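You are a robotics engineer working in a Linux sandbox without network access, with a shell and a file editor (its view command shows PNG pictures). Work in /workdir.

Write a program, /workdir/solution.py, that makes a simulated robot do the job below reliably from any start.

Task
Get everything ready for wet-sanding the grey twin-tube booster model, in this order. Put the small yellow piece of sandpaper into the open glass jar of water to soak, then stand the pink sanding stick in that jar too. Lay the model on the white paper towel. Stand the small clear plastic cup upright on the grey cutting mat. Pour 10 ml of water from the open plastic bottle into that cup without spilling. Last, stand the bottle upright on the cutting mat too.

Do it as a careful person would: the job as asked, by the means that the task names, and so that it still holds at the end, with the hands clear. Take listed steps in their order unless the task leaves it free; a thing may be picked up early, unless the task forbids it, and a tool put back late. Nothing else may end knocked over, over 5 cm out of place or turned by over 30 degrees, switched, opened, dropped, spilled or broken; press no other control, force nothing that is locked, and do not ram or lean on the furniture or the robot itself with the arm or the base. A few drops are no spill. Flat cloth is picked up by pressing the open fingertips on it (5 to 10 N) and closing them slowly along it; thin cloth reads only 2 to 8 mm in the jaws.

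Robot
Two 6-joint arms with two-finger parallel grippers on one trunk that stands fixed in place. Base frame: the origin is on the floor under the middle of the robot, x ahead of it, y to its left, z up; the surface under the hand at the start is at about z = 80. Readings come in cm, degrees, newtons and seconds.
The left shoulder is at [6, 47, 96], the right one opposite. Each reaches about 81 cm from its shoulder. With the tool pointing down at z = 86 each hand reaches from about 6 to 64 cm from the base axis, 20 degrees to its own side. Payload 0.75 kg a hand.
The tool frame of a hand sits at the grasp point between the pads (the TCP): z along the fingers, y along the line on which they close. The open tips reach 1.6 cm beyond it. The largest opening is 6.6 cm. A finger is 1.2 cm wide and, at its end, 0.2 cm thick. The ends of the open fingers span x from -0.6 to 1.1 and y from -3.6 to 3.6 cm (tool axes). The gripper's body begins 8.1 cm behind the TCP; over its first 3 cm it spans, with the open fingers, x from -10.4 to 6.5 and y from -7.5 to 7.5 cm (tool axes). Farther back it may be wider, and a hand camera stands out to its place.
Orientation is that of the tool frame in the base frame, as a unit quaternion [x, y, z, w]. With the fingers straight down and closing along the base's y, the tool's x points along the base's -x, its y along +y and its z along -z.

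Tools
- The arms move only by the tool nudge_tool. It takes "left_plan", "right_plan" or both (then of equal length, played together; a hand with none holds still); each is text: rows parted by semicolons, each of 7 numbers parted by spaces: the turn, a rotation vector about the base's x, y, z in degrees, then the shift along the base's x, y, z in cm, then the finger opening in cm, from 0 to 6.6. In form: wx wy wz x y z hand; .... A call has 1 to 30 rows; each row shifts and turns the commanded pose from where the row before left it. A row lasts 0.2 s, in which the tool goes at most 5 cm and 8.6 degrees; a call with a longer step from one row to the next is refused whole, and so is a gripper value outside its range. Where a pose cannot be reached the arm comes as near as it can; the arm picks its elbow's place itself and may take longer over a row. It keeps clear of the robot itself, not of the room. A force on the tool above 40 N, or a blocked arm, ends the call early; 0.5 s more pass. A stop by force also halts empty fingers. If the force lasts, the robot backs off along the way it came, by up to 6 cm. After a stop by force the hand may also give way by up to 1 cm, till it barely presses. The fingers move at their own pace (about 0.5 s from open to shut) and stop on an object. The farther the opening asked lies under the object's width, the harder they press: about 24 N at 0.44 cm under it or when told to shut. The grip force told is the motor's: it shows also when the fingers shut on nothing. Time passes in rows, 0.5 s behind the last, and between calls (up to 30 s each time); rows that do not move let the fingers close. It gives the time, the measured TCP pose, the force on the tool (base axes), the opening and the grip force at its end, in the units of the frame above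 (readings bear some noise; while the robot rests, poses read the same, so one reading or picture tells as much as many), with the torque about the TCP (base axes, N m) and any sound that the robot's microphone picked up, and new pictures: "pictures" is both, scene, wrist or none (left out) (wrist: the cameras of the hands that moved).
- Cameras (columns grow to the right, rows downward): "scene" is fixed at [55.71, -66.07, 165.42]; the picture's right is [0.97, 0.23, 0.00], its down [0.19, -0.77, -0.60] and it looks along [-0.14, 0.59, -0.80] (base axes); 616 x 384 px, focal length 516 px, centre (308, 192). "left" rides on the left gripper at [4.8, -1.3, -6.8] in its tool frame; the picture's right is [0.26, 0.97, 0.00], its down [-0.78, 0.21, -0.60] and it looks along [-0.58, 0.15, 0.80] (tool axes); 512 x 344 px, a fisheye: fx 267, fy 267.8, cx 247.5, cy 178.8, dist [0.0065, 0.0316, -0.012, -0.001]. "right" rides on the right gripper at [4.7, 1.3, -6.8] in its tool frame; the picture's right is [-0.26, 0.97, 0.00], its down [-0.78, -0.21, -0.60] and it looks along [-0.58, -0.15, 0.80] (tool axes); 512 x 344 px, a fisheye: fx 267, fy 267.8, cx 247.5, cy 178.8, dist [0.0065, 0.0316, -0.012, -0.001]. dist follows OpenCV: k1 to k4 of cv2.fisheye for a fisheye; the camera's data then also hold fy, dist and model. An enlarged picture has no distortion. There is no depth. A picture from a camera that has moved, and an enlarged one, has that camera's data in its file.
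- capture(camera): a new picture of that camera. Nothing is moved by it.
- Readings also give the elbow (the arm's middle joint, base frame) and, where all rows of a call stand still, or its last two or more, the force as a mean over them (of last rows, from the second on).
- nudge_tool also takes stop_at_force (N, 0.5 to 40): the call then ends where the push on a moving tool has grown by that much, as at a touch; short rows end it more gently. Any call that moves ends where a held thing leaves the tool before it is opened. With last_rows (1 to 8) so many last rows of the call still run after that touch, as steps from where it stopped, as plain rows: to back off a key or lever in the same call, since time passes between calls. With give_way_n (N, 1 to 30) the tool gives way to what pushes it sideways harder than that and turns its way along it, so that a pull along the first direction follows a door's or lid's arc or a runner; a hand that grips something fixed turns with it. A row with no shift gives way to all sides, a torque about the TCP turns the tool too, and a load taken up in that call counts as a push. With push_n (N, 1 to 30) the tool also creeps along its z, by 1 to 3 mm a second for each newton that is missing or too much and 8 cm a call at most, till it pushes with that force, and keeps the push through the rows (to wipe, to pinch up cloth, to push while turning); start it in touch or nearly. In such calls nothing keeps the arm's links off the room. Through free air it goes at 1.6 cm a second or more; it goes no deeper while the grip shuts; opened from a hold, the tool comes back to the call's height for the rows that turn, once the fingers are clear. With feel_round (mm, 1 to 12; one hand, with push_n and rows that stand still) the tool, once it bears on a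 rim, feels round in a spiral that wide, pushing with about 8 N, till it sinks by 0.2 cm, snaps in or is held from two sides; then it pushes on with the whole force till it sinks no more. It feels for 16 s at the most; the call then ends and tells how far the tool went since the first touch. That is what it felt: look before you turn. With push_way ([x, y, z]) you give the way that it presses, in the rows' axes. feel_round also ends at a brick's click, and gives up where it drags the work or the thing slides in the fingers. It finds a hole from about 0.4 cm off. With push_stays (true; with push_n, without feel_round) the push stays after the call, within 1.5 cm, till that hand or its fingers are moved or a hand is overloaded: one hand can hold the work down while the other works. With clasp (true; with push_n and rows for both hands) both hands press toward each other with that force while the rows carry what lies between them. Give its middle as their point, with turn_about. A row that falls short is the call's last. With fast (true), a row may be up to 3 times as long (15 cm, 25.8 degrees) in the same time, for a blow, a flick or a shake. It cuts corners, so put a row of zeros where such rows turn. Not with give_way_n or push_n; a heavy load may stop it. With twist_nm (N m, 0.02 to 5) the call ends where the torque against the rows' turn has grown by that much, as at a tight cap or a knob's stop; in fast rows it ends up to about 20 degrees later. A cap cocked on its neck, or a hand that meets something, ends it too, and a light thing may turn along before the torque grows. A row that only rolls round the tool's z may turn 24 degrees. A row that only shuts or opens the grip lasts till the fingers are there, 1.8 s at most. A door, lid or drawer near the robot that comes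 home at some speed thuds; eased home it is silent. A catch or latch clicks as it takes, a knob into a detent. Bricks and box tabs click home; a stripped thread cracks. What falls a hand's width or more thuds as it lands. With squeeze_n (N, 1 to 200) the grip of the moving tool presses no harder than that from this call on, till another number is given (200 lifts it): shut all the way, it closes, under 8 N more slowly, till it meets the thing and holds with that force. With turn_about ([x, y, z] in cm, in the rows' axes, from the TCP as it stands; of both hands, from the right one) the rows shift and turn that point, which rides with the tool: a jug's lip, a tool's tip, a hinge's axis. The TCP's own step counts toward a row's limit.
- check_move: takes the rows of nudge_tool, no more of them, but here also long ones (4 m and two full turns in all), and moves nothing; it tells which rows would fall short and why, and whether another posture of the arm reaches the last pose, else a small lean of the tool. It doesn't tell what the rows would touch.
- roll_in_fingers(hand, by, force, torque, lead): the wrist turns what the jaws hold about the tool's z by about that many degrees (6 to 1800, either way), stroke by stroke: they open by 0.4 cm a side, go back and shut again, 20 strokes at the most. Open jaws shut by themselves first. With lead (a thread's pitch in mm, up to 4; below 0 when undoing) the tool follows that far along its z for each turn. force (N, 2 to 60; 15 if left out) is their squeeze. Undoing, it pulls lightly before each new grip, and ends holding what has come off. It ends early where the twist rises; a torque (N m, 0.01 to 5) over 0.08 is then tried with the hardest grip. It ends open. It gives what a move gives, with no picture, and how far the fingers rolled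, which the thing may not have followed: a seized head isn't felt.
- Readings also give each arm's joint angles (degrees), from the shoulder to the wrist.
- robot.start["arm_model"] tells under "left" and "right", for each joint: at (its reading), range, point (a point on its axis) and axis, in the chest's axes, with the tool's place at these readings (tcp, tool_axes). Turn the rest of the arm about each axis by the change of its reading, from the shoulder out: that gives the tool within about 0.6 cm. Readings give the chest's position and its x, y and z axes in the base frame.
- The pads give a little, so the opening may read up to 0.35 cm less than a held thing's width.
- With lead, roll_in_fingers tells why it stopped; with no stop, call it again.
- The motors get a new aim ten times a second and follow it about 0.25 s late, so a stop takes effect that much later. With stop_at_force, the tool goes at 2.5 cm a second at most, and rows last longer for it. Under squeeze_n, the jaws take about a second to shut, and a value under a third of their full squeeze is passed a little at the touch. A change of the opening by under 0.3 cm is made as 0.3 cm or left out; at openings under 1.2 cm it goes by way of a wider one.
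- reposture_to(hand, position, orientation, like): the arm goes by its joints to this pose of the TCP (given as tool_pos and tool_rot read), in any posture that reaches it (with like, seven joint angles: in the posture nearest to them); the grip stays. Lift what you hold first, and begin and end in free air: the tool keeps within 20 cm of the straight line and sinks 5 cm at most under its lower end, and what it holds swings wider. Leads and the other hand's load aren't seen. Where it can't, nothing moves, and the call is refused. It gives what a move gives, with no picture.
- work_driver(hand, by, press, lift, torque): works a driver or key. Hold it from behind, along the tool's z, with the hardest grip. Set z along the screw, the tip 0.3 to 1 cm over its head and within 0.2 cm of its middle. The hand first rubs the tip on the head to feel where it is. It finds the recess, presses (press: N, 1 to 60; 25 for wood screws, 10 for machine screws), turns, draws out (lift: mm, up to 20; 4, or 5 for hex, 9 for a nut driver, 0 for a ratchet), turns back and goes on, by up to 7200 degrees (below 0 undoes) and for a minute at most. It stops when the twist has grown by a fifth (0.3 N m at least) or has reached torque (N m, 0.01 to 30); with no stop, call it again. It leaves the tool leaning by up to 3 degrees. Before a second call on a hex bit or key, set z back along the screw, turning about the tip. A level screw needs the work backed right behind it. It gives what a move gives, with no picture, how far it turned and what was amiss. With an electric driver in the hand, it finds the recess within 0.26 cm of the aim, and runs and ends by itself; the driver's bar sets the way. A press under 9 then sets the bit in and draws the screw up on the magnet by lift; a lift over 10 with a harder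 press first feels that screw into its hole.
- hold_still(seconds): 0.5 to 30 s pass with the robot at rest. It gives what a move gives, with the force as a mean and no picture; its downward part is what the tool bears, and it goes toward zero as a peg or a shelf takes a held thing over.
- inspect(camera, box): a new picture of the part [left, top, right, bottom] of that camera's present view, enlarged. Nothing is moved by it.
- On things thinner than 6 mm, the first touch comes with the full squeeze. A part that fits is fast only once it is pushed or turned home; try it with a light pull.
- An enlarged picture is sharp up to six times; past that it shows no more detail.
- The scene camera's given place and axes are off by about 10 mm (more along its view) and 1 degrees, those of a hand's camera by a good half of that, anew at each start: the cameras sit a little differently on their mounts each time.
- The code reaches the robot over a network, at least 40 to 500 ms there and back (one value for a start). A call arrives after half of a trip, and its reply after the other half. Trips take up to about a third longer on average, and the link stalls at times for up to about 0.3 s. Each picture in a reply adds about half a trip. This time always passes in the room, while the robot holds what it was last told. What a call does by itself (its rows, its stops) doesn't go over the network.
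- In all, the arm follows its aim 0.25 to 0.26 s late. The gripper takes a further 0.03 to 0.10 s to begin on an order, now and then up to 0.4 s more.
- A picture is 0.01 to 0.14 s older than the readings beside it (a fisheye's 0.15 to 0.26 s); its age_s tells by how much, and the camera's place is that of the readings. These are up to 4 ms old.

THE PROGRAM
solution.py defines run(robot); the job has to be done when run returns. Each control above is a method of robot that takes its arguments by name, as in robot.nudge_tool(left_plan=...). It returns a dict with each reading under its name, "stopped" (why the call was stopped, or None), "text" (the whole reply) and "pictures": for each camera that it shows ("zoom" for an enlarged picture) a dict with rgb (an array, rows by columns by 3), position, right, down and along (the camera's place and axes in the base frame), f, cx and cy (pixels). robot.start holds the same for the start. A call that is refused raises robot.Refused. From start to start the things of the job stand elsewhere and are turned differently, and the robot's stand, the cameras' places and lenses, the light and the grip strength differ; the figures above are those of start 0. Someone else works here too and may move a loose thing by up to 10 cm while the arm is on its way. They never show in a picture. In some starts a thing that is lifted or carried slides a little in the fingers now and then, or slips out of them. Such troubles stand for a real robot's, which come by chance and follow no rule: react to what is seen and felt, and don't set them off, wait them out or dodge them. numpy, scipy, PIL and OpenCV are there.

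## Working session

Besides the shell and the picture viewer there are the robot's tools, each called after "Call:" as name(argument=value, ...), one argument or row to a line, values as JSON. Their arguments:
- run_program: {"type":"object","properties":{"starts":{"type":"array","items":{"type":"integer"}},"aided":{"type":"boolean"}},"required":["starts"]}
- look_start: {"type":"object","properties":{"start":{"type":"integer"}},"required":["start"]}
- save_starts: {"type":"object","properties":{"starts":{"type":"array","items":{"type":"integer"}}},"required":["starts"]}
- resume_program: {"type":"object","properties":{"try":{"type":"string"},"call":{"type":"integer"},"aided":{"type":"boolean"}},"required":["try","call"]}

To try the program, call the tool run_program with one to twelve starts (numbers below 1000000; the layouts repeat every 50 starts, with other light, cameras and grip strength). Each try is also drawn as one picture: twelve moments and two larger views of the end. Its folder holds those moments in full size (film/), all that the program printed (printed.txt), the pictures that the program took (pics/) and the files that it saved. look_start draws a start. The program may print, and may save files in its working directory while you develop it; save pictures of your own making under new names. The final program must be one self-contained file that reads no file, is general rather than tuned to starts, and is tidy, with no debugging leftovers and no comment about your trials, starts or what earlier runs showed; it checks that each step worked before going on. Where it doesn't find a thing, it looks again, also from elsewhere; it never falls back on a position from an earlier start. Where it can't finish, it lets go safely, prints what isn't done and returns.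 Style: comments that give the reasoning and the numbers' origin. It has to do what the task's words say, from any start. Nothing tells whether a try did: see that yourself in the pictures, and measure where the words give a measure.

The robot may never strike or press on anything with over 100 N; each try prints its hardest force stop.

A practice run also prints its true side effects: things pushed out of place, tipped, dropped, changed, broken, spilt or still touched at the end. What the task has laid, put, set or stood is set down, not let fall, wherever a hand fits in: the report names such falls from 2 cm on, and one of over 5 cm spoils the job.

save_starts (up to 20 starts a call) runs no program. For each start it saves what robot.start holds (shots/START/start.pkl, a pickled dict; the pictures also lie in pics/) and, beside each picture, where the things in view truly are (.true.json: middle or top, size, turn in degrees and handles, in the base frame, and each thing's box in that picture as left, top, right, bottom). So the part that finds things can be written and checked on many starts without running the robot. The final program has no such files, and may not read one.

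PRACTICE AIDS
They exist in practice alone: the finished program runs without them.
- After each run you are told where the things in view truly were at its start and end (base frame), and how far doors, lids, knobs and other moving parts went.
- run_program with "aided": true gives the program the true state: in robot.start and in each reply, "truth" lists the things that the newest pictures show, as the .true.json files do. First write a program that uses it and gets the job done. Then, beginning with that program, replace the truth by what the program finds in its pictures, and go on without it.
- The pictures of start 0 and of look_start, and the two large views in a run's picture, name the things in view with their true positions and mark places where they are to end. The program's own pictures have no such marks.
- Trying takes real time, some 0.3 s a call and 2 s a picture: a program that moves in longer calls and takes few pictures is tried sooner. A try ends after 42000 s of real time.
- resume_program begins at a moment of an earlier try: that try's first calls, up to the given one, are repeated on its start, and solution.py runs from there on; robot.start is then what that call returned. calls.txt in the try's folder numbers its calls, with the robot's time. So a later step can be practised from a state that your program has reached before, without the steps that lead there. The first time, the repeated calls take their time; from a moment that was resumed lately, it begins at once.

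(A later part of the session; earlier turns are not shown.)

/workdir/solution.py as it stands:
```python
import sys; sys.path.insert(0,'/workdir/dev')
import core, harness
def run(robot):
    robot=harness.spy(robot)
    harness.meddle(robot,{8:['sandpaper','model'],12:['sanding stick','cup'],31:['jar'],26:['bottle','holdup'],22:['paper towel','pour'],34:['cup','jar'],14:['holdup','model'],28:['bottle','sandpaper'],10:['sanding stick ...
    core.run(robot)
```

Call:
run_program(
  starts=[163,179,102,208,212,231,226,222,234,214,228,210],
  aided=true,
)

```text
start 163: the program ran to its end; ended at 583 s after 371 calls; force stops 0; side effects: none; picture: runs/046_start163/film.png
truly, at the start (base frame, cm): curled sandpaper middle [38.5, -21.5, 80.2], its own corners [[38.5, -18.6, 80.0], [35.8, -22.6, 80.0], [38.6, -24.4, 80.0], [41.2, -20.4, 80.0]], 100% lying open; rinse jar middle [40.1, -10.5, 83.7], turned -76.0 degrees; fine sanding stick middle [30.4, -1.6, 80.4], turned -120.0 degrees; twin booster model middle [65.3, -15.4, 81.8], turned -126.0 degrees; paper towel middle [46.0, -42.0, 80.0], its own corners [[37.4, -28.6, 80.3], [39.1, -56.4, 80.1], [54.6, -55.5, 80.0], [52.9, -27.6, 80.3]], 100% lying open; water cup middle [41.3, -0.4, 81.9], turned -2.0 degrees; cutting mat top [72.5, -14.0, 80.2], turned -90.0 degrees; water bottle middle [48.0, 15.2, 88.1], turned -130.0 degrees; unpainted model wing middle [60.0, 17.5, 80.2], turned -95.0 degrees; stirring stick middle [56.5, 27.0, 80.1], turned -87.0 degrees
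truly, at the end (base frame, cm): curled sandpaper middle [40.2, -10.4, 81.2], its own corners [[38.8, -12.8, 81.6], [42.7, -10.0, 81.2], [41.7, -8.6, 80.7], [37.6, -10.0, 80.6]], 76% lying open; rinse jar middle [40.1, -10.5, 83.7], turned -76.0 degrees; fine sanding stick middle [41.3, -11.6, 87.3], turned -43.0 degrees; twin booster model middle [46.5, -42.0, 81.7], turned -83.0 degrees; paper towel middle [46.1, -42.0, 80.0], its own corners [[37.5, -28.6, 80.3], [39.2, -56.5, 80.1], [54.7, -55.5, 80.0], [52.9, -27.6, 80.3]], 100% lying open; water cup middle [59.0, -6.5, 82.1], turned 18.0 degrees; cutting mat top [72.5, -14.0, 80.2], turned -90.0 degrees; water bottle middle [65.6, -2.2, 88.3], turned 172.0 degrees; paint shaker plug middle [40.0, 60.3, 88.0], turned 0.0 degrees
truly, parts that move: shaker switch turns from -13 (shut) to 13 (open) degrees: -13 at the start, -13 to -13 on the way, -13 at the end; black clamp handle turns from 0 (shut) to 40 (open) degrees: -0 at the start, -0 to -0 on the way, -0 at the end; shaker jar holder turns from -50 (shut) to 50 (open) degrees: 0 at the start, 0 to 0 on the way, 0 at the end; booth fan switch turns from -13 (shut) to 13 (open) degrees: -13 at the start, -13 to -13 on the way, -13 at the end
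layout 13 meddling []
calibrated on 5 + 6 pictures, to 0.34 px
done: sandpaper into the jar
done: sanding stick into the jar
done: model onto the towel
done: cup onto the mat
poured 10.4 ml
done: 10 ml into the cup, bottle onto the mat

start 179: the program ran to its end; ended at 539 s after 357 calls; force stops 0; side effects: none; picture: runs/046_start179/film.png
truly, at the start (base frame, cm): curled sandpaper middle [38.5, -21.5, 80.2], its own corners [[38.5, -18.6, 80.0], [35.8, -22.6, 80.0], [38.6, -24.4, 80.0], [41.2, -20.4, 80.0]], 100% lying open; rinse jar middle [46.0, -23.5, 83.7], turned -160.0 degrees; fine sanding stick middle [34.4, -14.7, 80.4], turned 15.0 degrees; twin booster model middle [65.3, -15.4, 81.8], turned -126.0 degrees; paper towel middle [46.0, -42.0, 80.0], its own corners [[37.4, -28.6, 80.3], [39.1, -56.4, 80.1], [54.6, -55.5, 80.0], [52.9, -27.6, 80.3]], 100% lying open; water cup middle [44.1, -4.6, 81.9], turned -40.0 degrees; cutting mat top [72.5, -14.0, 80.2], turned -90.0 degrees; water bottle middle [41.9, 18.5, 88.1], turned 99.0 degrees; display base middle [63.0, -52.5, 81.0], turned -90.0 degrees; unpainted model wing middle [60.0, 17.5, 80.2], turned -95.0 degrees; cutting mat middle [72.2, -19.9, 80.1], turned -90.0 degrees; stirring stick middle [56.5, 27.0, 80.1], turned -87.0 degrees
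truly, at the end (base frame, cm): rinse jar middle [46.0, -23.5, 83.7], turned -160.0 degrees; fine sanding stick middle [46.8, -25.3, 87.7], turned 113.0 degrees; twin booster model middle [46.3, -42.0, 81.7], turned -86.0 degrees; paper towel middle [46.0, -42.0, 80.0], its own corners [[37.5, -28.5, 80.4], [39.1, -56.4, 80.1], [54.5, -55.5, 80.0], [52.9, -27.6, 80.3]], 100% lying open; water cup middle [59.1, -6.9, 82.1], turned -108.0 degrees; cutting mat top [72.5, -14.0, 80.2], turned -90.0 degrees; water bottle middle [65.4, -2.1, 88.3], turned 50.0 degrees; paint shaker plug middle [40.0, 60.3, 88.0], turned 0.0 degrees
truly, parts that move: shaker switch turns from -13 (shut) to 13 (open) degrees: -13 at the start, -13 to -13 on the way, -13 at the end; black clamp handle turns from 0 (shut) to 40 (open) degrees: -0 at the start, -0 to -0 on the way, -0 at the end; booth fan switch turns from -13 (shut) to 13 (open) degrees: -13 at the start, -13 to -13 on the way, -13 at the end; booth light switch turns from -13 (shut) to 13 (open) degrees: -13 at the start, -13 to -13 on the way, -13 at the end
layout 29 meddling []
calibrated on 5 + 6 pictures, to 0.26 px
done: sandpaper into the jar
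done: sanding stick into the jar
done: model onto the towel
done: cup onto the mat
poured 10.2 ml
done: 10 ml into the cup, bottle onto the mat

start 102: the program ran to its end; ended at 595 s after 381 calls; force stops 0; side effects: none; picture: runs/046_start102/film.png
truly, at the start (base frame, cm): curled sandpaper middle [33.5, -16.5, 80.2], its own corners [[33.5, -13.6, 80.0], [30.8, -17.6, 80.0], [33.6, -19.4, 80.0], [36.2, -15.4, 80.0]], 100% lying open; rinse jar middle [44.2, -3.1, 83.7], turned -81.0 degrees; fine sanding stick middle [23.2, -12.9, 80.4], turned 67.0 degrees; twin booster model middle [60.3, -10.4, 81.8], turned -126.0 degrees; paper towel middle [41.0, -37.0, 80.0], its own corners [[32.4, -23.6, 80.3], [34.1, -51.4, 80.1], [49.6, -50.5, 80.0], [47.9, -22.6, 80.3]], 100% lying open; water cup middle [34.4, 3.0, 81.9], turned 83.0 degrees; cutting mat top [67.5, -9.0, 80.2], turned -90.0 degrees; water bottle middle [45.5, 12.6, 88.1], turned -7.0 degrees; unpainted model wing middle [55.0, 22.5, 80.2], turned -95.0 degrees; black clamp handle middle [62.5, 15.5, 80.7], turned to -0.0 degrees (shut 0.0, open 40.0); stirring stick middle [51.5, 32.0, 80.1], turned -87.0 degrees; cutting mat middle [67.2, -14.9, 80.1], turned -90.0 degrees; spring clamp middle [63.7, 16.7, 80.6], turned -52.0 degrees
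truly, at the end (base frame, cm): curled sandpaper middle [43.8, -2.4, 81.2], its own corners [[41.6, -2.6, 82.8], [45.7, -1.0, 81.6], [46.2, -2.1, 80.4], [42.4, -4.5, 80.4]], 61% lying open; rinse jar middle [44.1, -3.1, 83.7], turned -81.0 degrees; fine sanding stick middle [42.8, -2.3, 87.1], turned 151.0 degrees; twin booster model middle [41.1, -36.7, 81.7], turned -85.0 degrees; paper towel middle [41.1, -37.0, 80.0], its own corners [[32.4, -23.6, 80.4], [34.3, -51.5, 80.1], [49.7, -50.5, 80.0], [47.9, -22.6, 80.3]], 100% lying open; water cup middle [55.7, -8.1, 82.1], turned 117.0 degrees; cutting mat top [67.5, -9.0, 80.2], turned -90.0 degrees; water bottle middle [62.2, -13.0, 88.3], turned -24.0 degrees
truly, parts that move: black clamp handle turns from 0 (shut) to 40 (open) degrees: -0 at the start, -0 to -0 on the way, -0 at the end; shaker jar holder turns from -50 (shut) to 50 (open) degrees: 0 at the start, 0 to 0 on the way, 0 at the end; shaker switch turns from -13 (shut) to 13 (open) degrees: -13 at the start, -13 to -13 on the way, -13 at the end; booth fan switch turns from -13 (shut) to 13 (open) degrees: -13 at the start, -13 to -13 on the way, -13 at the end; booth light switch turns from -13 (shut) to 13 (open) degrees: -13 at the start, -13 to -13 on the way, -13 at the end
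layout 2 meddling []
calibrated on 5 + 6 pictures, to 0.32 px
done: sandpaper into the jar
done: sanding stick into the jar
done: model onto the towel
done: cup onto the mat
poured 9.4 ml
done: 10 ml into the cup, bottle onto the mat

start 208: the program ran to its end; ended at 523 s after 370 calls; force stops 0; side effects: none; picture: runs/046_start208/film.png
truly, at the start (base frame, cm): curled sandpaper middle [33.5, -16.5, 80.2], its own corners [[33.5, -13.6, 80.0], [30.8, -17.6, 80.0], [33.6, -19.4, 80.0], [36.2, -15.4, 80.0]], 100% lying open; rinse jar middle [44.8, -13.3, 83.7], turned 166.0 degrees; fine sanding stick middle [30.0, 8.1, 80.4], turned -3.0 degrees; twin booster model middle [60.3, -10.4, 81.8], turned -126.0 degrees; paper towel middle [41.0, -37.0, 80.0], its own corners [[32.4, -23.6, 80.3], [34.1, -51.4, 80.1], [49.6, -50.5, 80.0], [47.9, -22.6, 80.3]], 100% lying open; water cup middle [35.9, -1.0, 81.9], turned 145.0 degrees; cutting mat top [67.5, -9.0, 80.2], turned -90.0 degrees; water bottle middle [45.1, 12.8, 88.1], turned -149.0 degrees; unpainted model wing middle [55.0, 22.5, 80.2], turned -95.0 degrees; stirring stick middle [51.5, 32.0, 80.1], turned -87.0 degrees; cutting mat middle [67.2, -14.9, 80.1], turned -90.0 degrees; black clamp handle middle [62.5, 15.5, 80.7], turned to -0.0 degrees (shut 0.0, open 40.0)
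truly, at the end (base frame, cm): rinse jar middle [44.8, -13.3, 83.7], turned 166.0 degrees; fine sanding stick middle [44.2, -11.8, 87.2], turned -70.0 degrees; twin booster model middle [41.2, -36.3, 81.7], turned -87.0 degrees; paper towel middle [41.0, -37.0, 80.0], its own corners [[32.5, -23.5, 80.4], [34.1, -51.4, 80.1], [49.6, -50.5, 80.0], [47.9, -22.6, 80.3]], 100% lying open; water cup middle [55.5, -8.1, 82.1], turned -155.0 degrees; cutting mat top [67.5, -9.0, 80.2], turned -90.0 degrees; water bottle middle [55.8, 1.1, 88.3], turned -140.0 degrees; paint shaker plug middle [35.0, 65.3, 88.0], turned 0.0 degrees
truly, parts that move: black clamp handle turns from 0 (shut) to 40 (open) degrees: -0 at the start, -0 to -0 on the way, -0 at the end; shaker jar holder turns from -50 (shut) to 50 (open) degrees: 0 at the start, 0 to 0 on the way, 0 at the end; booth fan switch turns from -13 (shut) to 13 (open) degrees: -13 at the start, -13 to -13 on the way, -13 at the end; shaker switch turns from -13 (shut) to 13 (open) degrees: -13 at the start, -13 to -13 on the way, -13 at the end
layout 8 meddling ['sandpaper', 'model']
calibrated on 6 + 6 pictures, to 0.32 px
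TEST: belief about sandpaper shifted by [-4.6  8.8  0. ]
the sandpaper is 9.9 cm from where it was taken to be
done: sandpaper into the jar
done: sanding stick into the jar
TEST: belief about model shifted by [ 2.3 -9.2  0. ]
the model is 9.5 cm from where it was taken to be
done: model onto the towel
done: cup onto the mat
poured 10.4 ml
done: 10 ml into the cup, bottle onto the mat

start 212: the program ran to its end; ended at 546 s after 383 calls; force stops 0; side effects: none; picture: runs/046_start212/film.png
truly, at the start (base frame, cm): curled sandpaper middle [33.5, -16.5, 80.2], its own corners [[33.5, -13.6, 80.0], [30.8, -17.6, 80.0], [33.6, -19.4, 80.0], [36.2, -15.4, 80.0]], 100% lying open; rinse jar middle [27.5, -9.3, 83.7], turned 48.0 degrees; fine sanding stick middle [31.2, 2.8, 80.4], turned 164.0 degrees; twin booster model middle [60.3, -10.4, 81.8], turned -126.0 degrees; paper towel middle [41.0, -37.0, 80.0], its own corners [[32.4, -23.6, 80.3], [34.1, -51.4, 80.1], [49.6, -50.5, 80.0], [47.9, -22.6, 80.3]], 100% lying open; water cup middle [42.4, -8.1, 81.9], turned -43.0 degrees; cutting mat top [67.5, -9.0, 80.2], turned -90.0 degrees; water bottle middle [45.0, 14.1, 88.1], turned 89.0 degrees; unpainted model wing middle [55.0, 22.5, 80.2], turned -95.0 degrees; black clamp handle middle [62.5, 15.5, 80.7], turned to -0.0 degrees (shut 0.0, open 40.0)
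truly, at the end (base frame, cm): curled sandpaper middle [27.6, -9.1, 80.8], its own corners [[25.6, -10.9, 80.4], [30.1, -9.5, 80.4], [29.7, -7.9, 80.6], [25.1, -8.2, 80.5]], 71% lying open; rinse jar middle [27.5, -9.3, 83.7], turned 48.0 degrees; fine sanding stick middle [27.1, -11.0, 87.4], turned -102.0 degrees; twin booster model middle [41.2, -36.4, 81.7], turned -85.0 degrees; paper towel middle [41.2, -37.0, 80.0], its own corners [[32.5, -23.6, 80.4], [34.4, -51.5, 80.1], [49.8, -50.4, 80.0], [48.0, -22.5, 80.3]], 100% lying open; water cup middle [53.8, -8.1, 82.1], turned -20.0 degrees; cutting mat top [67.5, -9.0, 80.2], turned -90.0 degrees; water bottle middle [55.9, 2.8, 88.3], turned 67.0 degrees
truly, parts that move: black clamp handle turns from 0 (shut) to 40 (open) degrees: -0 at the start, -0 to -0 on the way, -0 at the end; shaker jar holder turns from -50 (shut) to 50 (open) degrees: 0 at the start, 0 to 0 on the way, 0 at the end; shaker switch turns from -13 (shut) to 13 (open) degrees: -13 at the start, -13 to -13 on the way, -13 at the end
layout 12 meddling ['sanding stick', 'cup']
calibrated on 5 + 6 pictures, to 0.26 px
done: sandpaper into the jar
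TEST: belief about sanding stick shifted by [3.2 6.7 0. ]
the sanding stick is 7.2 cm from where it was taken to be
done: sanding stick into the jar
done: model onto the towel
TEST: belief about cup shifted by [-3.1 -5.7  0. ]
the cup is 6.5 cm from where it was taken to be
done: cup onto the mat
poured 10.0 ml
done: 10 ml into the cup, bottle onto the mat

start 231: the program ran to its end; ended at 637 s after 406 calls; force stops 0; side effects: none; picture: runs/046_start231/film.png
truly, at the start (base frame, cm): curled sandpaper middle [38.5, -21.5, 80.2], its own corners [[38.5, -18.6, 80.0], [35.8, -22.6, 80.0], [38.6, -24.4, 80.0], [41.2, -20.4, 80.0]], 100% lying open; rinse jar middle [39.7, -12.9, 83.7], turned 117.0 degrees; fine sanding stick middle [30.3, -15.5, 80.4], turned 83.0 degrees; twin booster model middle [65.3, -15.3, 81.8], turned -126.0 degrees; paper towel middle [46.0, -42.0, 80.0], its own corners [[37.4, -28.5, 80.3], [39.1, -56.4, 80.1], [54.6, -55.5, 80.0], [52.9, -27.6, 80.3]], 100% lying open; water cup middle [43.4, -4.5, 81.9], turned -114.0 degrees; cutting mat top [72.5, -14.0, 80.2], turned -90.0 degrees; water bottle middle [45.8, 16.2, 88.1], turned -66.0 degrees; unpainted model wing middle [60.0, 17.5, 80.2], turned -95.0 degrees; stirring stick middle [56.5, 27.0, 80.1], turned -87.0 degrees
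truly, at the end (base frame, cm): curled sandpaper middle [39.9, -13.2, 81.6], its own corners [[38.1, -14.8, 83.0], [42.3, -13.4, 82.0], [41.9, -12.3, 80.4], [37.4, -13.3, 80.4]], 52% lying open; rinse jar middle [39.7, -12.9, 83.7], turned 117.0 degrees; fine sanding stick middle [40.5, -14.2, 87.1], turned 122.0 degrees; twin booster model middle [46.4, -41.4, 81.7], turned -85.0 degrees; paper towel middle [46.2, -42.0, 80.0], its own corners [[37.4, -28.7, 80.4], [39.5, -56.5, 80.1], [55.0, -55.4, 80.0], [52.8, -27.5, 80.3]], 100% lying open; water cup middle [59.1, -6.6, 82.1], turned -67.0 degrees; cutting mat top [72.5, -14.0, 80.2], turned -90.0 degrees; water bottle middle [62.4, -13.3, 88.3], turned -123.0 degrees; paint shaker plug middle [40.0, 60.3, 88.0], turned 0.0 degrees
truly, parts that move: black clamp handle turns from 0 (shut) to 40 (open) degrees: -0 at the start, -0 to -0 on the way, -0 at the end; shaker jar holder turns from -50 (shut) to 50 (open) degrees: 0 at the start, 0 to 0 on the way, 0 at the end; shaker switch turns from -13 (shut) to 13 (open) degrees: -13 at the start, -13 to -13 on the way, -13 at the end; booth fan switch turns from -13 (shut) to 13 (open) degrees: -13 at the start, -13 to -13 on the way, -13 at the end
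layout 31 meddling ['jar']
calibrated on 5 + 6 pictures, to 0.28 px
TEST: belief about jar shifted by [ 5.1 -3.6  0. ]
the jar is 6.3 cm from where it was taken to be
done: sandpaper into the jar
done: sanding stick into the jar
done: model onto the towel
done: cup onto the mat
poured 10.4 ml
done: 10 ml into the cup, bottle onto the mat

start 226: the program ran to its end; ended at 658 s after 437 calls; force stops 0; side effects: none; picture: runs/046_start226/film.png
truly, at the start (base frame, cm): curled sandpaper middle [38.5, -21.5, 80.2], its own corners [[38.5, -18.6, 80.0], [35.8, -22.6, 80.0], [38.6, -24.4, 80.0], [41.2, -20.4, 80.0]], 100% lying open; rinse jar middle [47.4, -17.2, 83.7], turned -154.0 degrees; fine sanding stick middle [34.2, -10.0, 80.4], turned 53.0 degrees; twin booster model middle [65.3, -15.3, 81.8], turned -126.0 degrees; paper towel middle [46.0, -42.0, 80.0], its own corners [[37.4, -28.5, 80.3], [39.1, -56.4, 80.1], [54.6, -55.5, 80.0], [52.9, -27.6, 80.3]], 100% lying open; water cup middle [50.5, -4.3, 81.9], turned 130.0 degrees; cutting mat top [72.5, -14.0, 80.2], turned -90.0 degrees; water bottle middle [45.2, 6.5, 88.1], turned 21.0 degrees; unpainted model wing middle [60.0, 17.5, 80.2], turned -95.0 degrees; stirring stick middle [56.5, 27.0, 80.1], turned -87.0 degrees
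truly, at the end (base frame, cm): curled sandpaper middle [47.6, -17.4, 82.1], its own corners [[45.6, -18.7, 80.8], [49.6, -18.6, 82.9], [49.7, -16.5, 83.2], [45.9, -15.5, 81.0]], 77% lying open; rinse jar middle [47.4, -17.2, 83.7], turned -154.0 degrees; fine sanding stick middle [48.4, -18.5, 87.2], turned 131.0 degrees; twin booster model middle [46.2, -41.6, 81.7], turned -87.0 degrees; paper towel middle [46.0, -42.0, 80.0], its own corners [[37.5, -28.5, 80.4], [39.1, -56.4, 80.1], [54.6, -55.6, 80.0], [53.0, -27.6, 80.3]], 100% lying open; water cup middle [59.1, -8.5, 82.1], turned 120.0 degrees; cutting mat top [72.5, -14.0, 80.2], turned -90.0 degrees; water bottle middle [65.5, -16.5, 88.3], turned 5.0 degrees; paint shaker plug middle [40.0, 60.3, 88.0], turned 0.0 degrees
truly, parts that move: black clamp handle turns from 0 (shut) to 40 (open) degrees: -0 at the start, -0 to -0 on the way, -0 at the end; shaker jar holder turns from -50 (shut) to 50 (open) degrees: 0 at the start, 0 to 0 on the way, 0 at the end; shaker switch turns from -13 (shut) to 13 (open) degrees: -13 at the start, -13 to -13 on the way, -13 at the end; booth fan switch turns from -13 (shut) to 13 (open) degrees: -13 at the start, -13 to -13 on the way, -13 at the end
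layout 26 meddling ['bottle', 'holdup']
calibrated on 5 + 6 pictures, to 0.27 px
done: sandpaper into the jar
TEST: hold spoilt
trying again, as the sanding stick is held up on its way into the jar
the sanding stick has moved in the fingers
done: sanding stick into the jar
done: model onto the towel
done: cup onto the mat
TEST: belief about bottle shifted by [-6.9  0.4  0. ]
the bottle is 6.9 cm from where it was taken to be
poured 9.9 ml
done: 10 ml into the cup, bottle onto the mat

start 222: the program ran to its end; ended at 678 s after 423 calls; force stops 0; side effects: none; picture: runs/046_start222/film.png
truly, at the start (base frame, cm): curled sandpaper middle [38.5, -21.5, 80.2], its own corners [[38.5, -18.6, 80.0], [35.8, -22.6, 80.0], [38.6, -24.4, 80.0], [41.2, -20.4, 80.0]], 100% lying open; rinse jar middle [50.2, -21.5, 83.7], turned -113.0 degrees; fine sanding stick middle [29.8, -15.2, 80.4], turned -119.0 degrees; twin booster model middle [65.3, -15.3, 81.8], turned -126.0 degrees; paper towel middle [46.0, -42.0, 80.0], its own corners [[37.4, -28.5, 80.3], [39.1, -56.4, 80.1], [54.6, -55.5, 80.0], [52.9, -27.6, 80.3]], 100% lying open; water cup middle [45.0, -7.5, 81.9], turned -152.0 degrees; cutting mat top [72.5, -14.0, 80.2], turned -90.0 degrees; water bottle middle [40.3, 7.4, 88.1], turned -24.0 degrees; display base middle [63.0, -52.5, 81.0], turned -90.0 degrees; cutting mat middle [72.2, -19.9, 80.1], turned -90.0 degrees; unpainted model wing middle [60.0, 17.5, 80.2], turned -95.0 degrees
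truly, at the end (base frame, cm): curled sandpaper middle [50.2, -21.2, 81.5], its own corners [[48.2, -22.9, 82.6], [52.6, -21.7, 81.6], [52.1, -20.1, 80.6], [47.7, -20.8, 80.4]], 62% lying open; rinse jar middle [50.2, -21.5, 83.7], turned -113.0 degrees; fine sanding stick middle [50.9, -22.8, 86.9], turned -62.0 degrees; twin booster model middle [46.0, -42.0, 81.7], turned -87.0 degrees; paper towel middle [46.0, -42.0, 80.0], its own corners [[37.4, -28.6, 80.4], [39.2, -56.4, 80.1], [54.6, -55.5, 80.0], [52.9, -27.6, 80.3]], 100% lying open; water cup middle [58.9, -6.7, 82.1], turned -115.0 degrees; cutting mat top [72.5, -14.0, 80.2], turned -90.0 degrees; water bottle middle [63.7, -15.4, 88.3], turned -20.0 degrees; paint shaker plug middle [40.0, 60.3, 88.0], turned 0.0 degrees
truly, parts that move: black clamp handle turns from 0 (shut) to 40 (open) degrees: -0 at the start, -0 to -0 on the way, -0 at the end; shaker jar holder turns from -50 (shut) to 50 (open) degrees: 0 at the start, 0 to 0 on the way, 0 at the end; shaker switch turns from -13 (shut) to 13 (open) degrees: -13 at the start, -13 to -13 on the way, -13 at the end; booth fan switch turns from -13 (shut) to 13 (open) degrees: -13 at the start, -13 to -13 on the way, -13 at the end
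layout 22 meddling ['paper towel', 'pour']
calibrated on 5 + 6 pictures, to 0.31 px
done: sandpaper into the jar
done: sanding stick into the jar
TEST: belief about paper towel shifted by [-4.5 -6.4  0. ]
the paper towel is 7.8 cm from where it was taken to be
done: model onto the towel
done: cup onto the mat
TEST: belief about the cup shifted
trying again, as the cup is not to be seen where it was
the cup is 5.2 cm from where it was taken to be
poured 10.1 ml
done: 10 ml into the cup, bottle onto the mat

start 234: the program ran to its end; ended at 587 s after 402 calls; force stops 0; side effects: none; picture: runs/046_start234/film.png
truly, at the start (base frame, cm): curled sandpaper middle [38.5, -21.5, 80.2], its own corners [[38.5, -18.6, 80.0], [35.8, -22.6, 80.0], [38.6, -24.4, 80.0], [41.2, -20.4, 80.0]], 100% lying open; rinse jar middle [44.2, -13.4, 83.7], turned -82.0 degrees; fine sanding stick middle [30.6, -2.2, 80.4], turned 3.0 degrees; twin booster model middle [65.3, -15.4, 81.8], turned -126.0 degrees; paper towel middle [46.0, -42.0, 80.0], its own corners [[37.4, -28.6, 80.3], [39.1, -56.4, 80.1], [54.6, -55.5, 80.0], [52.9, -27.6, 80.3]], 100% lying open; water cup middle [42.6, -3.1, 81.9], turned -82.0 degrees; cutting mat top [72.5, -14.0, 80.2], turned -90.0 degrees; water bottle middle [39.8, 4.4, 88.1], turned -13.0 degrees; display base middle [63.0, -52.5, 81.0], turned -90.0 degrees; wide brush middle [64.3, -61.7, 80.4], turned 1.0 degrees; round brush middle [65.1, -64.4, 80.4], turned 4.0 degrees; unpainted model wing middle [60.0, 17.5, 80.2], turned -95.0 degrees; cutting mat middle [72.2, -19.9, 80.1], turned -90.0 degrees; stirring stick middle [56.5, 27.0, 80.1], turned -87.0 degrees; fine brush middle [65.9, -67.7, 80.4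], turned 7.0 degrees
truly, at the end (base frame, cm): rinse jar middle [44.1, -13.6, 83.7], turned -83.0 degrees; fine sanding stick middle [45.1, -14.9, 87.4], turned 127.0 degrees; twin booster model middle [46.5, -41.3, 81.7], turned -82.0 degrees; paper towel middle [46.3, -42.0, 80.0], its own corners [[37.4, -28.8, 80.4], [39.7, -56.6, 80.1], [55.1, -55.3, 80.0], [52.8, -27.5, 80.3]], 100% lying open; water cup middle [59.0, -8.1, 82.1], turned -152.0 degrees; cutting mat top [72.5, -14.0, 80.2], turned -90.0 degrees; water bottle middle [61.1, -16.5, 88.3], turned -34.0 degrees
truly, parts that move: shaker switch turns from -13 (shut) to 13 (open) degrees: -13 at the start, -13 to -13 on the way, -13 at the end; black clamp handle turns from 0 (shut) to 40 (open) degrees: -0 at the start, -0 to -0 on the way, -0 at the end; booth fan switch turns from -13 (shut) to 13 (open) degrees: -13 at the start, -13 to -13 on the way, -13 at the end; booth light switch turns from -13 (shut) to 13 (open) degrees: -13 at the start, -13 to -13 on the way, -13 at the end
layout 34 meddling ['cup', 'jar']
calibrated on 5 + 6 pictures, to 0.33 px
TEST: belief about jar shifted by [9.5 0.2 0. ]
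the jar is 9.5 cm from where it was taken to be
done: sandpaper into the jar
done: sanding stick into the jar
done: model onto the towel
TEST: belief about cup shifted by [ 9.4 -2.2  0. ]
the cup is 9.7 cm from where it was taken to be
done: cup onto the mat
the bottle has moved in the fingers
poured 11.0 ml
the bottle has moved in the fingers
done: 10 ml into the cup, bottle onto the mat

start 214: the program ran to its end; ended at 602 s after 439 calls; force stops 0; side effects: none; picture: runs/046_start214/film.png
truly, at the start (base frame, cm): curled sandpaper middle [33.5, -16.5, 80.2], its own corners [[33.5, -13.6, 80.0], [30.8, -17.6, 80.0], [33.6, -19.4, 80.0], [36.2, -15.4, 80.0]], 100% lying open; rinse jar middle [38.0, -6.2, 83.7], turned 121.0 degrees; fine sanding stick middle [25.6, 7.7, 80.4], turned 140.0 degrees; twin booster model middle [60.3, -10.4, 81.8], turned -126.0 degrees; paper towel middle [41.0, -37.0, 80.0], its own corners [[32.4, -23.6, 80.3], [34.1, -51.4, 80.1], [49.6, -50.5, 80.0], [47.9, -22.6, 80.3]], 100% lying open; water cup middle [46.9, 7.5, 81.9], turned -63.0 degrees; cutting mat top [67.5, -9.0, 80.2], turned -90.0 degrees; water bottle middle [45.6, 15.8, 88.1], turned -88.0 degrees; unpainted model wing middle [55.0, 22.5, 80.2], turned -95.0 degrees; stirring stick middle [51.5, 32.0, 80.1], turned -87.0 degrees; cutting mat middle [67.2, -14.9, 80.1], turned -90.0 degrees; black clamp handle middle [62.5, 15.5, 80.7], turned to -0.0 degrees (shut 0.0, open 40.0)
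truly, at the end (base frame, cm): curled sandpaper middle [37.8, -5.7, 81.6], its own corners [[35.4, -5.6, 82.5], [39.4, -4.0, 81.8], [40.3, -5.6, 81.6], [36.0, -7.6, 82.0]], 67% lying open; rinse jar middle [38.0, -6.2, 83.7], turned 121.0 degrees; fine sanding stick middle [39.8, -7.3, 88.0], turned 134.0 degrees; twin booster model middle [41.0, -36.3, 81.7], turned -87.0 degrees; paper towel middle [41.0, -37.0, 80.0], its own corners [[32.4, -23.6, 80.4], [34.1, -51.4, 80.1], [49.6, -50.5, 80.0], [47.9, -22.6, 80.3]], 100% lying open; water cup middle [54.0, 2.7, 82.1], turned -97.0 degrees; cutting mat top [67.5, -9.0, 80.2], turned -90.0 degrees; water bottle middle [56.3, -5.6, 88.3], turned -135.0 degrees
truly, parts that move: black clamp handle turns from 0 (shut) to 40 (open) degrees: -0 at the start, -0 to -0 on the way, -0 at the end; shaker switch turns from -13 (shut) to 13 (open) degrees: -13 at the start, -13 to -13 on the way, -13 at the end
layout 14 meddling ['holdup', 'model']
calibrated on 6 + 6 pictures, to 0.31 px
done: sandpaper into the jar
TEST: hold spoilt
trying again, as the sanding stick is held up on its way into the jar
the sanding stick has moved in the fingers
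done: sanding stick into the jar
TEST: belief about model shifted by [ 3.6 -6.5  0. ]
the model is 7.4 cm from where it was taken to be
done: model onto the towel
done: cup onto the mat
poured 10.5 ml
done: 10 ml into the cup, bottle onto the mat

start 228: the program ran to its end; ended at 603 s after 420 calls; force stops 0; side effects: none; picture: runs/046_start228/film.png
truly, at the start (base frame, cm): curled sandpaper middle [33.5, -21.5, 80.2], its own corners [[33.5, -18.6, 80.0], [30.8, -22.6, 80.0], [33.6, -24.4, 80.0], [36.2, -20.4, 80.0]], 100% lying open; rinse jar middle [45.3, -21.4, 83.7], turned -154.0 degrees; fine sanding stick middle [25.5, -12.4, 80.4], turned 52.0 degrees; twin booster model middle [60.3, -15.3, 81.8], turned -126.0 degrees; paper towel middle [41.0, -42.0, 80.0], its own corners [[32.4, -28.5, 80.3], [34.1, -56.4, 80.1], [49.6, -55.5, 80.0], [47.9, -27.6, 80.3]], 100% lying open; water cup middle [39.0, -8.0, 81.9], turned -176.0 degrees; cutting mat top [67.5, -14.0, 80.2], turned -90.0 degrees; water bottle middle [34.1, 11.3, 88.1], turned -106.0 degrees; unpainted model wing middle [55.0, 17.5, 80.2], turned -95.0 degrees; cutting mat middle [67.2, -19.9, 80.1], turned -90.0 degrees; black clamp handle middle [62.5, 10.5, 80.7], turned to -0.0 degrees (shut 0.0, open 40.0); stirring stick middle [51.5, 27.0, 80.1], turned -87.0 degrees; spring clamp middle [63.7, 11.7, 80.6], turned -52.0 degrees
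truly, at the end (base frame, cm): curled sandpaper middle [45.4, -21.5, 81.4], its own corners [[43.8, -23.6, 82.4], [48.0, -21.5, 81.7], [47.1, -20.1, 80.5], [42.9, -21.4, 80.4]], 65% lying open; rinse jar middle [45.3, -21.4, 83.7], turned -155.0 degrees; fine sanding stick middle [46.2, -22.7, 87.1], turned -56.0 degrees; twin booster model middle [40.8, -41.9, 81.7], turned -87.0 degrees; paper towel middle [41.0, -42.0, 80.0], its own corners [[32.4, -28.5, 80.4], [34.0, -56.4, 80.1], [49.5, -55.5, 80.0], [47.9, -27.6, 80.3]], 100% lying open; water cup middle [53.8, -10.3, 82.1], turned -138.0 degrees; cutting mat top [67.5, -14.0, 80.2], turned -90.0 degrees; water bottle middle [55.5, -2.1, 88.3], turned -45.0 degrees; paint shaker plug middle [35.0, 60.3, 88.0], turned 0.0 degrees
truly, parts that move: black clamp handle turns from 0 (shut) to 40 (open) degrees: -0 at the start, -0 to -0 on the way, -0 at the end; shaker switch turns from -13 (shut) to 13 (open) degrees: -13 at the start, -13 to -13 on the way, -13 at the end; booth fan switch turns from -13 (shut) to 13 (open) degrees: -13 at the start, -13 to -13 on the way, -13 at the end; shaker jar holder turns from -50 (shut) to 50 (open) degrees: 0 at the start, 0 to 0 on the way, 0 at the end
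layout 28 meddling ['bottle', 'sandpaper']
calibrated on 5 + 5 pictures, to 0.29 px
TEST: belief about sandpaper shifted by [-3.5  5.6  0. ]
the sandpaper is 6.5 cm from where it was taken to be
done: sandpaper into the jar
done: sanding stick into the jar
done: model onto the towel
done: cup onto the mat
TEST: belief about bottle shifted by [ 7.4 -3.3  0. ]
the bottle is 8.0 cm from where it was taken to be
the bottle has moved in the fingers
trying again, as the bottle has slid too far down in the fingers
poured 9.8 ml
the bottle has moved in the fingers
done: 10 ml into the cup, bottle onto the mat

start 210: the program ran to its end; ended at 869 s after 618 calls; force stops 0; side effects: spilled 91 ml or g; something was spilt; picture: runs/046_start210/film.png
truly, at the start (base frame, cm): curled sandpaper middle [33.5, -16.5, 80.2], its own corners [[33.5, -13.6, 80.0], [30.8, -17.6, 80.0], [33.6, -19.4, 80.0], [36.2, -15.4, 80.0]], 100% lying open; rinse jar middle [32.3, -8.5, 83.7], turned 51.0 degrees; fine sanding stick middle [26.0, 5.7, 80.4], turned -94.0 degrees; twin booster model middle [60.3, -10.4, 81.8], turned -126.0 degrees; paper towel middle [41.0, -37.0, 80.0], its own corners [[32.4, -23.6, 80.3], [34.1, -51.4, 80.1], [49.6, -50.5, 80.0], [47.9, -22.6, 80.3]], 100% lying open; water cup middle [39.6, 1.7, 81.9], turned 14.0 degrees; cutting mat top [67.5, -9.0, 80.2], turned -90.0 degrees; water bottle middle [41.2, 22.2, 88.1], turned -13.0 degrees; unpainted model wing middle [55.0, 22.5, 80.2], turned -95.0 degrees; stirring stick middle [51.5, 32.0, 80.1], turned -87.0 degrees; black clamp handle middle [62.5, 15.5, 80.7], turned to -0.0 degrees (shut 0.0, open 40.0); cutting mat middle [67.2, -14.9, 80.1], turned -90.0 degrees
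truly, at the end (base frame, cm): curled sandpaper middle [32.4, -8.4, 80.8], its own corners [[30.2, -10.1, 80.6], [34.9, -9.1, 80.4], [34.4, -7.0, 80.7], [29.9, -7.4, 80.6]], 77% lying open; rinse jar middle [32.3, -8.5, 83.7], turned 51.0 degrees; fine sanding stick middle [32.2, -10.1, 87.2], turned 85.0 degrees; twin booster model middle [41.4, -36.5, 81.7], turned -85.0 degrees; paper towel middle [41.1, -37.0, 80.0], its own corners [[32.6, -23.6, 80.4], [34.2, -51.4, 80.1], [49.7, -50.5, 80.0], [48.0, -22.6, 80.3]], 100% lying open; water cup middle [55.5, 2.8, 82.1], turned 4.0 degrees; cutting mat top [67.5, -9.0, 80.2], turned -90.0 degrees; water bottle middle [63.8, 2.9, 88.3], turned 53.0 degrees
truly, parts that move: black clamp handle turns from 0 (shut) to 40 (open) degrees: -0 at the start, -0 to -0 on the way, -0 at the end; shaker switch turns from -13 (shut) to 13 (open) degrees: -13 at the start, -13 to -13 on the way, -13 at the end; booth fan switch turns from -13 (shut) to 13 (open) degrees: -13 at the start, -13 to -13 on the way, -13 at the end; shaker jar holder turns from -50 (shut) to 50 (open) degrees: 0 at the start, 0 to 0 on the way, 0 at the end
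layout 10 meddling ['sanding stick', 'pour']
calibrated on 5 + 6 pictures, to 0.32 px
done: sandpaper into the jar
TEST: belief about sanding stick shifted by [-3.5 -8.7  0. ]
the sanding stick is 9.5 cm from where it was taken to be
done: sanding stick into the jar
done: model onto the towel
done: cup onto the mat
TEST: belief about the cup shifted
the cup is 5.2 cm from where it was taken to be
trying again, as no more water comes from the bottle
poured 9.4 ml
done: 10 ml into the cup, bottle onto the mat
```

```bash
cd /workdir/dev; cp final_solution.py ../solution.py; python3 audit.py 046 | cut -c1-60; grep -n "#\|>>" ../runs/046_start210/log.txt | sed -n '/name=bottle mat/,$p' | cut -c1-190 | grep -v "# ring" | head -75
```

```text
046_102 OK ins 2 layout 2 meddling []| poured 9.4 ml
046_163 OK ins 2 layout 13 meddling []| poured 10.4 ml
046_179 OK ins 2 layout 29 meddling []| poured 10.2 ml
046_208 OK ins 2 layout 8 meddling ['sandpaper', 'model']| T
046_210 OK ins 2 layout 10 meddling ['sanding stick', 'pour'
046_212 OK ins 2 layout 12 meddling ['sanding stick', 'cup']
046_214 OK ins 3 layout 14 meddling ['holdup', 'model']| TES
046_222 OK ins 2 layout 22 meddling ['paper towel', 'pour']|
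046_226 OK ins 3 layout 26 meddling ['bottle', 'holdup']| TE
046_228 OK ins 2 layout 28 meddling ['bottle', 'sandpaper']|
046_231 OK ins 2 layout 31 meddling ['jar']| TEST: belief ab
046_234 OK ins 2 layout 34 meddling ['cup', 'jar']| TEST: be
347:    # step name=bottle mat=[ 68.18 -13.81  80.13]
349:    # track name=bottle thing=[41.5  22.77 80.  ] stayed=[41.5  22.77 80.  ]/0.00 moved=[47.41 10.39 80.  ]/0.10
350:    # track name=jar thing=[33.16 -7.99 80.  ] stayed=[33.16 -7.99 80.  ]/0.19 moved=[32.86 -7.37 80.  ]/0.20
351:    # track name=cup thing=[56.21  3.63 80.2 ] stayed=[56.21  3.63 80.2 ]/0.57 moved=[56.21  3.63 80.2 ]/0.57
355:    # track name=jar thing=[33.16 -7.99 80.  ] stayed=[33.08 -7.92 80.  ]/0.17 moved=[32.86 -7.44 80.  ]/0.23
356:    # track name=bottle thing=[41.5  22.77 80.  ] stayed=[41.5  22.77 80.  ]/0.80 moved=[41.5  22.77 80.  ]/0.80
357:    # own name=bottle thing=[41.5  22.77 80.  ] stayed=[41.5  22.77 80.  ]/0.00
362:    # track name=jar thing=[33.16 -7.99 80.  ] stayed=[33.08 -7.77 80.  ]/0.17 moved=[32.86 -7.44 80.  ]/0.23
363:    # track name=bottle thing=[41.5  22.77 80.  ] stayed=[41.5  22.77 80.  ]/0.81 moved=[41.5  22.77 80.  ]/0.81
365:    # own name=bottle thing=[41.5  22.77 80.  ] stayed=[41.65 22.84 80.  ]/0.70
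370:    # track name=jar thing=[33.16 -7.99 80.  ] stayed=[33.08 -7.92 80.  ]/0.17 moved=[32.86 -7.44 80.  ]/0.23
371:    # track name=bottle thing=[41.62 22.75 80.  ] stayed=[41.54 22.75 80.  ]/0.81 moved=[41.54 22.75 80.  ]/0.81
373:    # own name=bottle thing=[41.54 22.75 80.  ] stayed=[41.66 22.76 80.  ]/0.71
378:    # at name=bottle miss=[0.04 0.02 0.02] thing=[41.66 22.73 80.  ]
380:    # width name=bottle width=5.42 side=left
383:    # width name=bottle width=5.42 side=left
384:    # held name=bottle thing=[41.56 22.83 83.76] tool=[41.41 22.39 90.97]
387:    # gauge name=bottle thing=[41.56 22.83 83.76] best=[-0.08  0.  ] near=[-0.07  0.  ] stayed=[41.56 22.83 83.69]/0.86 moved=[41.56 22.83 83.68]/0.86
388:  >> TEST: belief about the cup shifted
393:    # width name=bottle width=5.42 side=left
394:    # held name=bottle thing=[49.51 -2.82 83.95] tool=[49.8  -3.23 91.22]
398:    # gauge name=bottle thing=[49.51 -2.82 83.95] best=[0.22 0.89] near=[0.   0.36] stayed=[49.51 -2.82 83.95]/0.42 moved=[49.51 -2.82 84.17]/0.42
402:    # track name=jar thing=[33.16 -7.99 80.  ] stayed=[32.78 -7.54 80.  ]/0.29 moved=[32.78 -7.54 80.  ]/0.29
403:    # track name=cup thing=[57.71 -1.37 80.2 ] stayed=[58.38 -0.84 80.2 ]/0.25 moved=[56.29  3.63 80.2 ]/0.86
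404:  >> the cup is 5.2 cm from where it was taken to be
406:    # own name=cup thing=[56.29  3.63 80.2 ] stayed=[56.24  3.57 80.2 ]/0.80
410:    # width name=bottle width=5.42 side=left
411:    # held name=bottle thing=[59.12 11.54 84.13] tool=[59.37 11.14 91.41]
415:    # gauge name=bottle thing=[59.12 11.54 84.13] best=[0.09 0.81] near=[0.07 0.72] stayed=[59.12 11.54 84.2 ]/0.92 moved=[59.12 11.54 84.22]/0.92
418:    # track name=jar thing=[33.16 -7.99 80.  ] stayed=[33.16 -8.14 80.  ]/0.21 moved=[43.88 -2.92 80.  ]/0.30
419:    # track name=cup thing=[56.24  3.58 80.2 ] stayed=[56.17  3.58 80.2 ]/0.81 moved=[63.68 14.73 80.  ]/0.32
421:    # own name=cup thing=[56.17  3.58 80.2 ] stayed=[56.2   3.54 80.2 ]/0.76
423:    # level thing=[56.22  3.6  80.2 ] level=1.32 content=10.17 clear=0.88 tilt=0.00
430:    # level thing=[56.22  3.6  80.2 ] level=1.37 content=10.57 clear=0.87 tilt=46.50
431:    # dip peak=50.00 gain=0.40 poured=0.40
437:    # level thing=[56.22  3.6  80.2 ] level=1.37 content=10.61 clear=0.87 tilt=48.70
438:    # dip peak=52.20 gain=0.04 poured=0.44
444:    # level thing=[56.22  3.6  80.2 ] level=1.41 content=10.98 clear=0.86 tilt=50.90
445:    # dip peak=54.40 gain=0.37 poured=0.81
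451:    # level thing=[56.22  3.6  80.2 ] level=1.38 content=10.68 clear=0.87 tilt=53.10
452:    # dip peak=56.60 gain=-0.30 poured=0.51
458:    # level thing=[56.22  3.6  80.2 ] level=1.39 content=10.77 clear=0.87 tilt=55.30
459:    # dip peak=58.80 gain=0.09 poured=0.60
465:    # level thing=[56.22  3.6  80.2 ] level=1.40 content=10.84 clear=0.87 tilt=57.50
466:    # dip peak=61.00 gain=0.07 poured=0.67
472:    # level thing=[56.22  3.6  80.2 ] level=1.41 content=10.96 clear=0.87 tilt=59.64
473:    # dip peak=63.14 gain=0.12 poured=0.79
479:    # level thing=[56.22  3.6  80.2 ] level=1.41 content=10.97 clear=0.86 tilt=61.65
480:    # dip peak=65.15 gain=0.01 poured=0.80
485:    # level thing=[56.22  3.6  80.2 ] level=1.41 content=10.99 clear=0.86 tilt=61.65
486:    # dip peak=67.04 gain=0.02 poured=0.82
492:    # level thing=[56.22  3.6  80.2 ] level=1.41 content=10.98 clear=0.86 tilt=65.32
493:    # dip peak=68.82 gain=-0.01 poured=0.81
498:    # level thing=[56.22  3.6  80.2 ] level=1.42 content=11.07 clear=0.86 tilt=65.32
499:    # dip peak=70.49 gain=0.09 poured=0.90
505:    # level thing=[56.22  3.6  80.2 ] level=1.41 content=11.01 clear=0.86 tilt=68.56
506:    # dip peak=72.06 gain=-0.06 poured=0.84
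511:    # level thing=[56.22  3.6  80.2 ] level=1.40 content=10.91 clear=0.86 tilt=68.56
512:    # dip peak=73.54 gain=-0.10 poured=0.74
518:    # level thing=[56.22  3.6  80.2 ] level=1.40 content=10.92 clear=0.86 tilt=71.43
519:    # dip peak=74.93 gain=0.01 poured=0.75
524:    # level thing=[56.22  3.6  80.2 ] level=1.43 content=11.16 clear=0.86 tilt=71.43
525:    # dip peak=76.23 gain=0.24 poured=0.99
531:    # level thing=[56.22  3.6  80.2 ] level=1.43 content=11.15 clear=0.86 tilt=74.00
532:    # dip peak=77.50 gain=-0.01 poured=0.98
537:    # level thing=[56.22  3.6  80.2 ] level=1.44 content=11.28 clear=0.86 tilt=74.00
538:    # dip peak=78.74 gain=0.13 poured=1.10
543:    # level thing=[56.22  3.6  80.2 ] level=1.44 content=11.28 clear=0.86 tilt=74.00
544:    # dip peak=79.10 gain=0.01 poured=1.11
549:    # level thing=[56.22  3.6  80.2 ] level=1.44 content=11.24 clear=0.86 tilt=74.00
550:    # dip peak=79.45 gain=-0.04 poured=1.07
555:    # level thing=[56.22  3.6  80.2 ] level=1.44 content=11.23 clear=0.86 tilt=74.00
556:    # dip peak=79.79 gain=-0.01 poured=1.06
561:    # level thing=[56.22  3.6  80.2 ] level=1.44 content=11.21 clear=0.86 tilt=74.00
562:    # dip peak=80.14 gain=-0.02 poured=1.04
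```

```bash
cd /workdir/dev; grep "# dip\|# ring\|>>" ../runs/046_start210/log.txt | sed -n '/peak=77.50/,$p' | sed 's/thing=.*moved=//; s/    # //' | awk '/^ring/{r=$0; next} {print $0, "   ", r}' | cut -c1-150 | awk 'NR%2==0 || /trying|poured [0-9]/' | head -70; python3 nv.py 046_210 "tag=='level' and call%7==0" 6 320 no
```

```text
dip peak=78.74 gain=0.13 poured=1.10     ring [61.93 19.28 84.84]/0.77 best=[ 0.09 -0.09] miss=0.06 tilt=74.13
dip peak=79.45 gain=-0.04 poured=1.07     ring [61.95 19.11 84.8 ]/0.77 best=[-0. -0.] miss=0.19 tilt=73.93
dip peak=80.14 gain=-0.02 poured=1.04     ring [61.98 19.21 84.77]/0.77 best=[ 0.09 -0.09] miss=0.13 tilt=74.16
dip peak=80.84 gain=0.07 poured=1.11     ring [61.98 19.24 84.78]/0.76 best=[-0.09  0.09] miss=0.09 tilt=74.33
dip peak=81.55 gain=-0.08 poured=1.03     ring [62.02 19.15 84.64]/0.76 best=[-0. -0.] miss=0.17 tilt=74.17
dip peak=82.24 gain=0.07 poured=1.08     ring [61.94 19.2  84.57]/0.76 best=[-0.09  0.09] miss=0.12 tilt=74.08
dip peak=82.94 gain=0.04 poured=1.08     ring [62.02 19.21 84.52]/0.77 best=[ 0.09 -0.  ] miss=0.10 tilt=74.24
dip peak=83.64 gain=0.03 poured=1.09     ring [62.02 19.18 84.49]/0.76 best=[-0. -0.] miss=0.14 tilt=74.48
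dip peak=84.35 gain=-0.05 poured=1.06     ring [61.92 19.23 84.33]/0.76 best=[-0.    0.09] miss=0.15 tilt=74.33
dip peak=85.05 gain=-0.04 poured=1.04     ring [61.91 19.25 84.32]/0.76 best=[-0.   -0.09] miss=0.09 tilt=74.21
dip peak=85.74 gain=0.10 poured=1.15     ring [61.93 19.21 84.34]/0.75 best=[-0. -0.] miss=0.13 tilt=74.24
dip peak=86.45 gain=0.02 poured=1.14     ring [62.03 19.13 84.39]/0.74 best=[-0.   -0.09] miss=0.19 tilt=74.26
dip peak=87.15 gain=-0.02 poured=1.14     ring [62.02 19.27 84.36]/0.75 best=[-0.    0.09] miss=0.10 tilt=74.14
dip peak=87.85 gain=0.15 poured=1.29     ring [61.92 19.27 84.19]/0.72 best=[-0.    0.09] miss=0.05 tilt=74.02
dip peak=88.57 gain=0.27 poured=1.67     ring [61.87 19.27 84.13]/0.73 best=[-0. -0.] miss=0.09 tilt=74.02
dip peak=89.30 gain=0.30 poured=2.04     ring [61.96 19.31 84.22]/0.74 best=[-0. -0.] miss=0.04 tilt=74.35
dip peak=90.03 gain=0.38 poured=2.52     ring [61.87 19.29 84.21]/0.71 best=[-0. -0.] miss=0.12 tilt=74.37
dip peak=90.69 gain=-0.82 poured=3.01     ring [61.95 19.23 84.2 ]/0.72 best=[ 0.09 -0.09] miss=0.11 tilt=74.35
dip peak=91.35 gain=0.04 poured=3.46     ring [62.01 19.26 84.2 ]/0.71 best=[-0. -0.] miss=0.09 tilt=74.35
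dip peak=92.08 gain=0.25 poured=3.95     ring [61.86 19.4  84.14]/0.72 best=[-0. -0.] miss=0.16 tilt=74.37
dip peak=92.80 gain=0.20 poured=4.13     ring [61.96 19.22 84.16]/0.72 best=[ 0.09 -0.18] miss=0.12 tilt=74.37
dip peak=93.53 gain=-0.03 poured=4.28     ring [61.85 19.28 84.15]/0.72 best=[-0.09  0.09] miss=0.14 tilt=74.22
dip peak=94.24 gain=0.19 poured=4.68     ring [61.82 19.36 84.13]/0.70 best=[-0.09  0.18] miss=0.19 tilt=74.37
dip peak=94.95 gain=0.10 poured=4.70     ring [61.84 19.34 84.21]/0.72 best=[-0.   -0.09] miss=0.06 tilt=74.20
dip peak=95.66 gain=1.05 poured=5.73     ring [61.88 19.34 84.2 ]/0.71 best=[-0. -0.] miss=0.10 tilt=74.17
dip peak=96.36 gain=-0.87 poured=5.03     ring [61.84 19.44 84.18]/0.72 best=[-0. -0.] miss=0.18 tilt=74.51
dip peak=96.99 gain=-0.00 poured=5.04     ring [61.93 19.27 84.19]/0.71 best=[-0. -0.] miss=0.09 tilt=74.35
dip peak=97.69 gain=0.01 poured=5.12     ring [61.86 19.31 84.19]/0.71 best=[-0.    0.09] miss=0.16 tilt=74.28
dip peak=98.40 gain=0.01 poured=5.14     ring [61.83 19.4  84.22]/0.70 best=[-0. -0.] miss=0.14 tilt=74.36
dip peak=99.10 gain=-0.00 poured=5.13     ring [61.92 19.36 84.33]/0.73 best=[-0. -0.] miss=0.07 tilt=74.54
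dip peak=99.80 gain=-0.02 poured=5.13     ring [62.03 19.16 84.33]/0.72 best=[ 0.09 -0.18] miss=0.17 tilt=74.25
  >> trying again, as no more water comes from the bottle     ring [62.03 19.16 84.33]/0.72 best=[ 0.09 -0.18] miss=0.17 tilt=74.25
dip peak=94.15 gain=0.52 poured=5.06     ring [61.8  19.14 86.94]/0.72 best=[ 0.09 -0.31] miss=0.33 tilt=90.07
dip peak=95.39 gain=0.10 poured=5.10     ring [61.93 19.03 87.11]/0.72 best=[-0. -0.] miss=0.42 tilt=90.68
dip peak=96.15 gain=-0.81 poured=5.89     ring [61.9  19.01 87.07]/0.71 best=[-0. -0.] miss=0.42 tilt=90.93
dip peak=96.32 gain=-1.13 poured=6.69     ring [61.94 19.01 87.05]/0.71 best=[-0. -0.] miss=0.43 tilt=90.67
dip peak=96.58 gain=-0.85 poured=7.15     ring [61.92 18.96 86.95]/0.70 best=[-0. -0.] miss=0.48 tilt=90.73
dip peak=96.98 gain=1.43 poured=9.42     ring [61.83 18.85 86.81]/0.68 best=[-0.   -0.09] miss=0.60 tilt=90.61
  >> poured 9.4 ml     ring [61.83 18.85 86.81]/0.68 best=[-0.   -0.09] miss=0.60 tilt=90.61
  >> done: 10 ml into the cup, bottle onto the mat     ring [61.83 18.85 86.81]/0.68 best=[-0.   -0.09] miss=0.60 tilt=90.61
16
```

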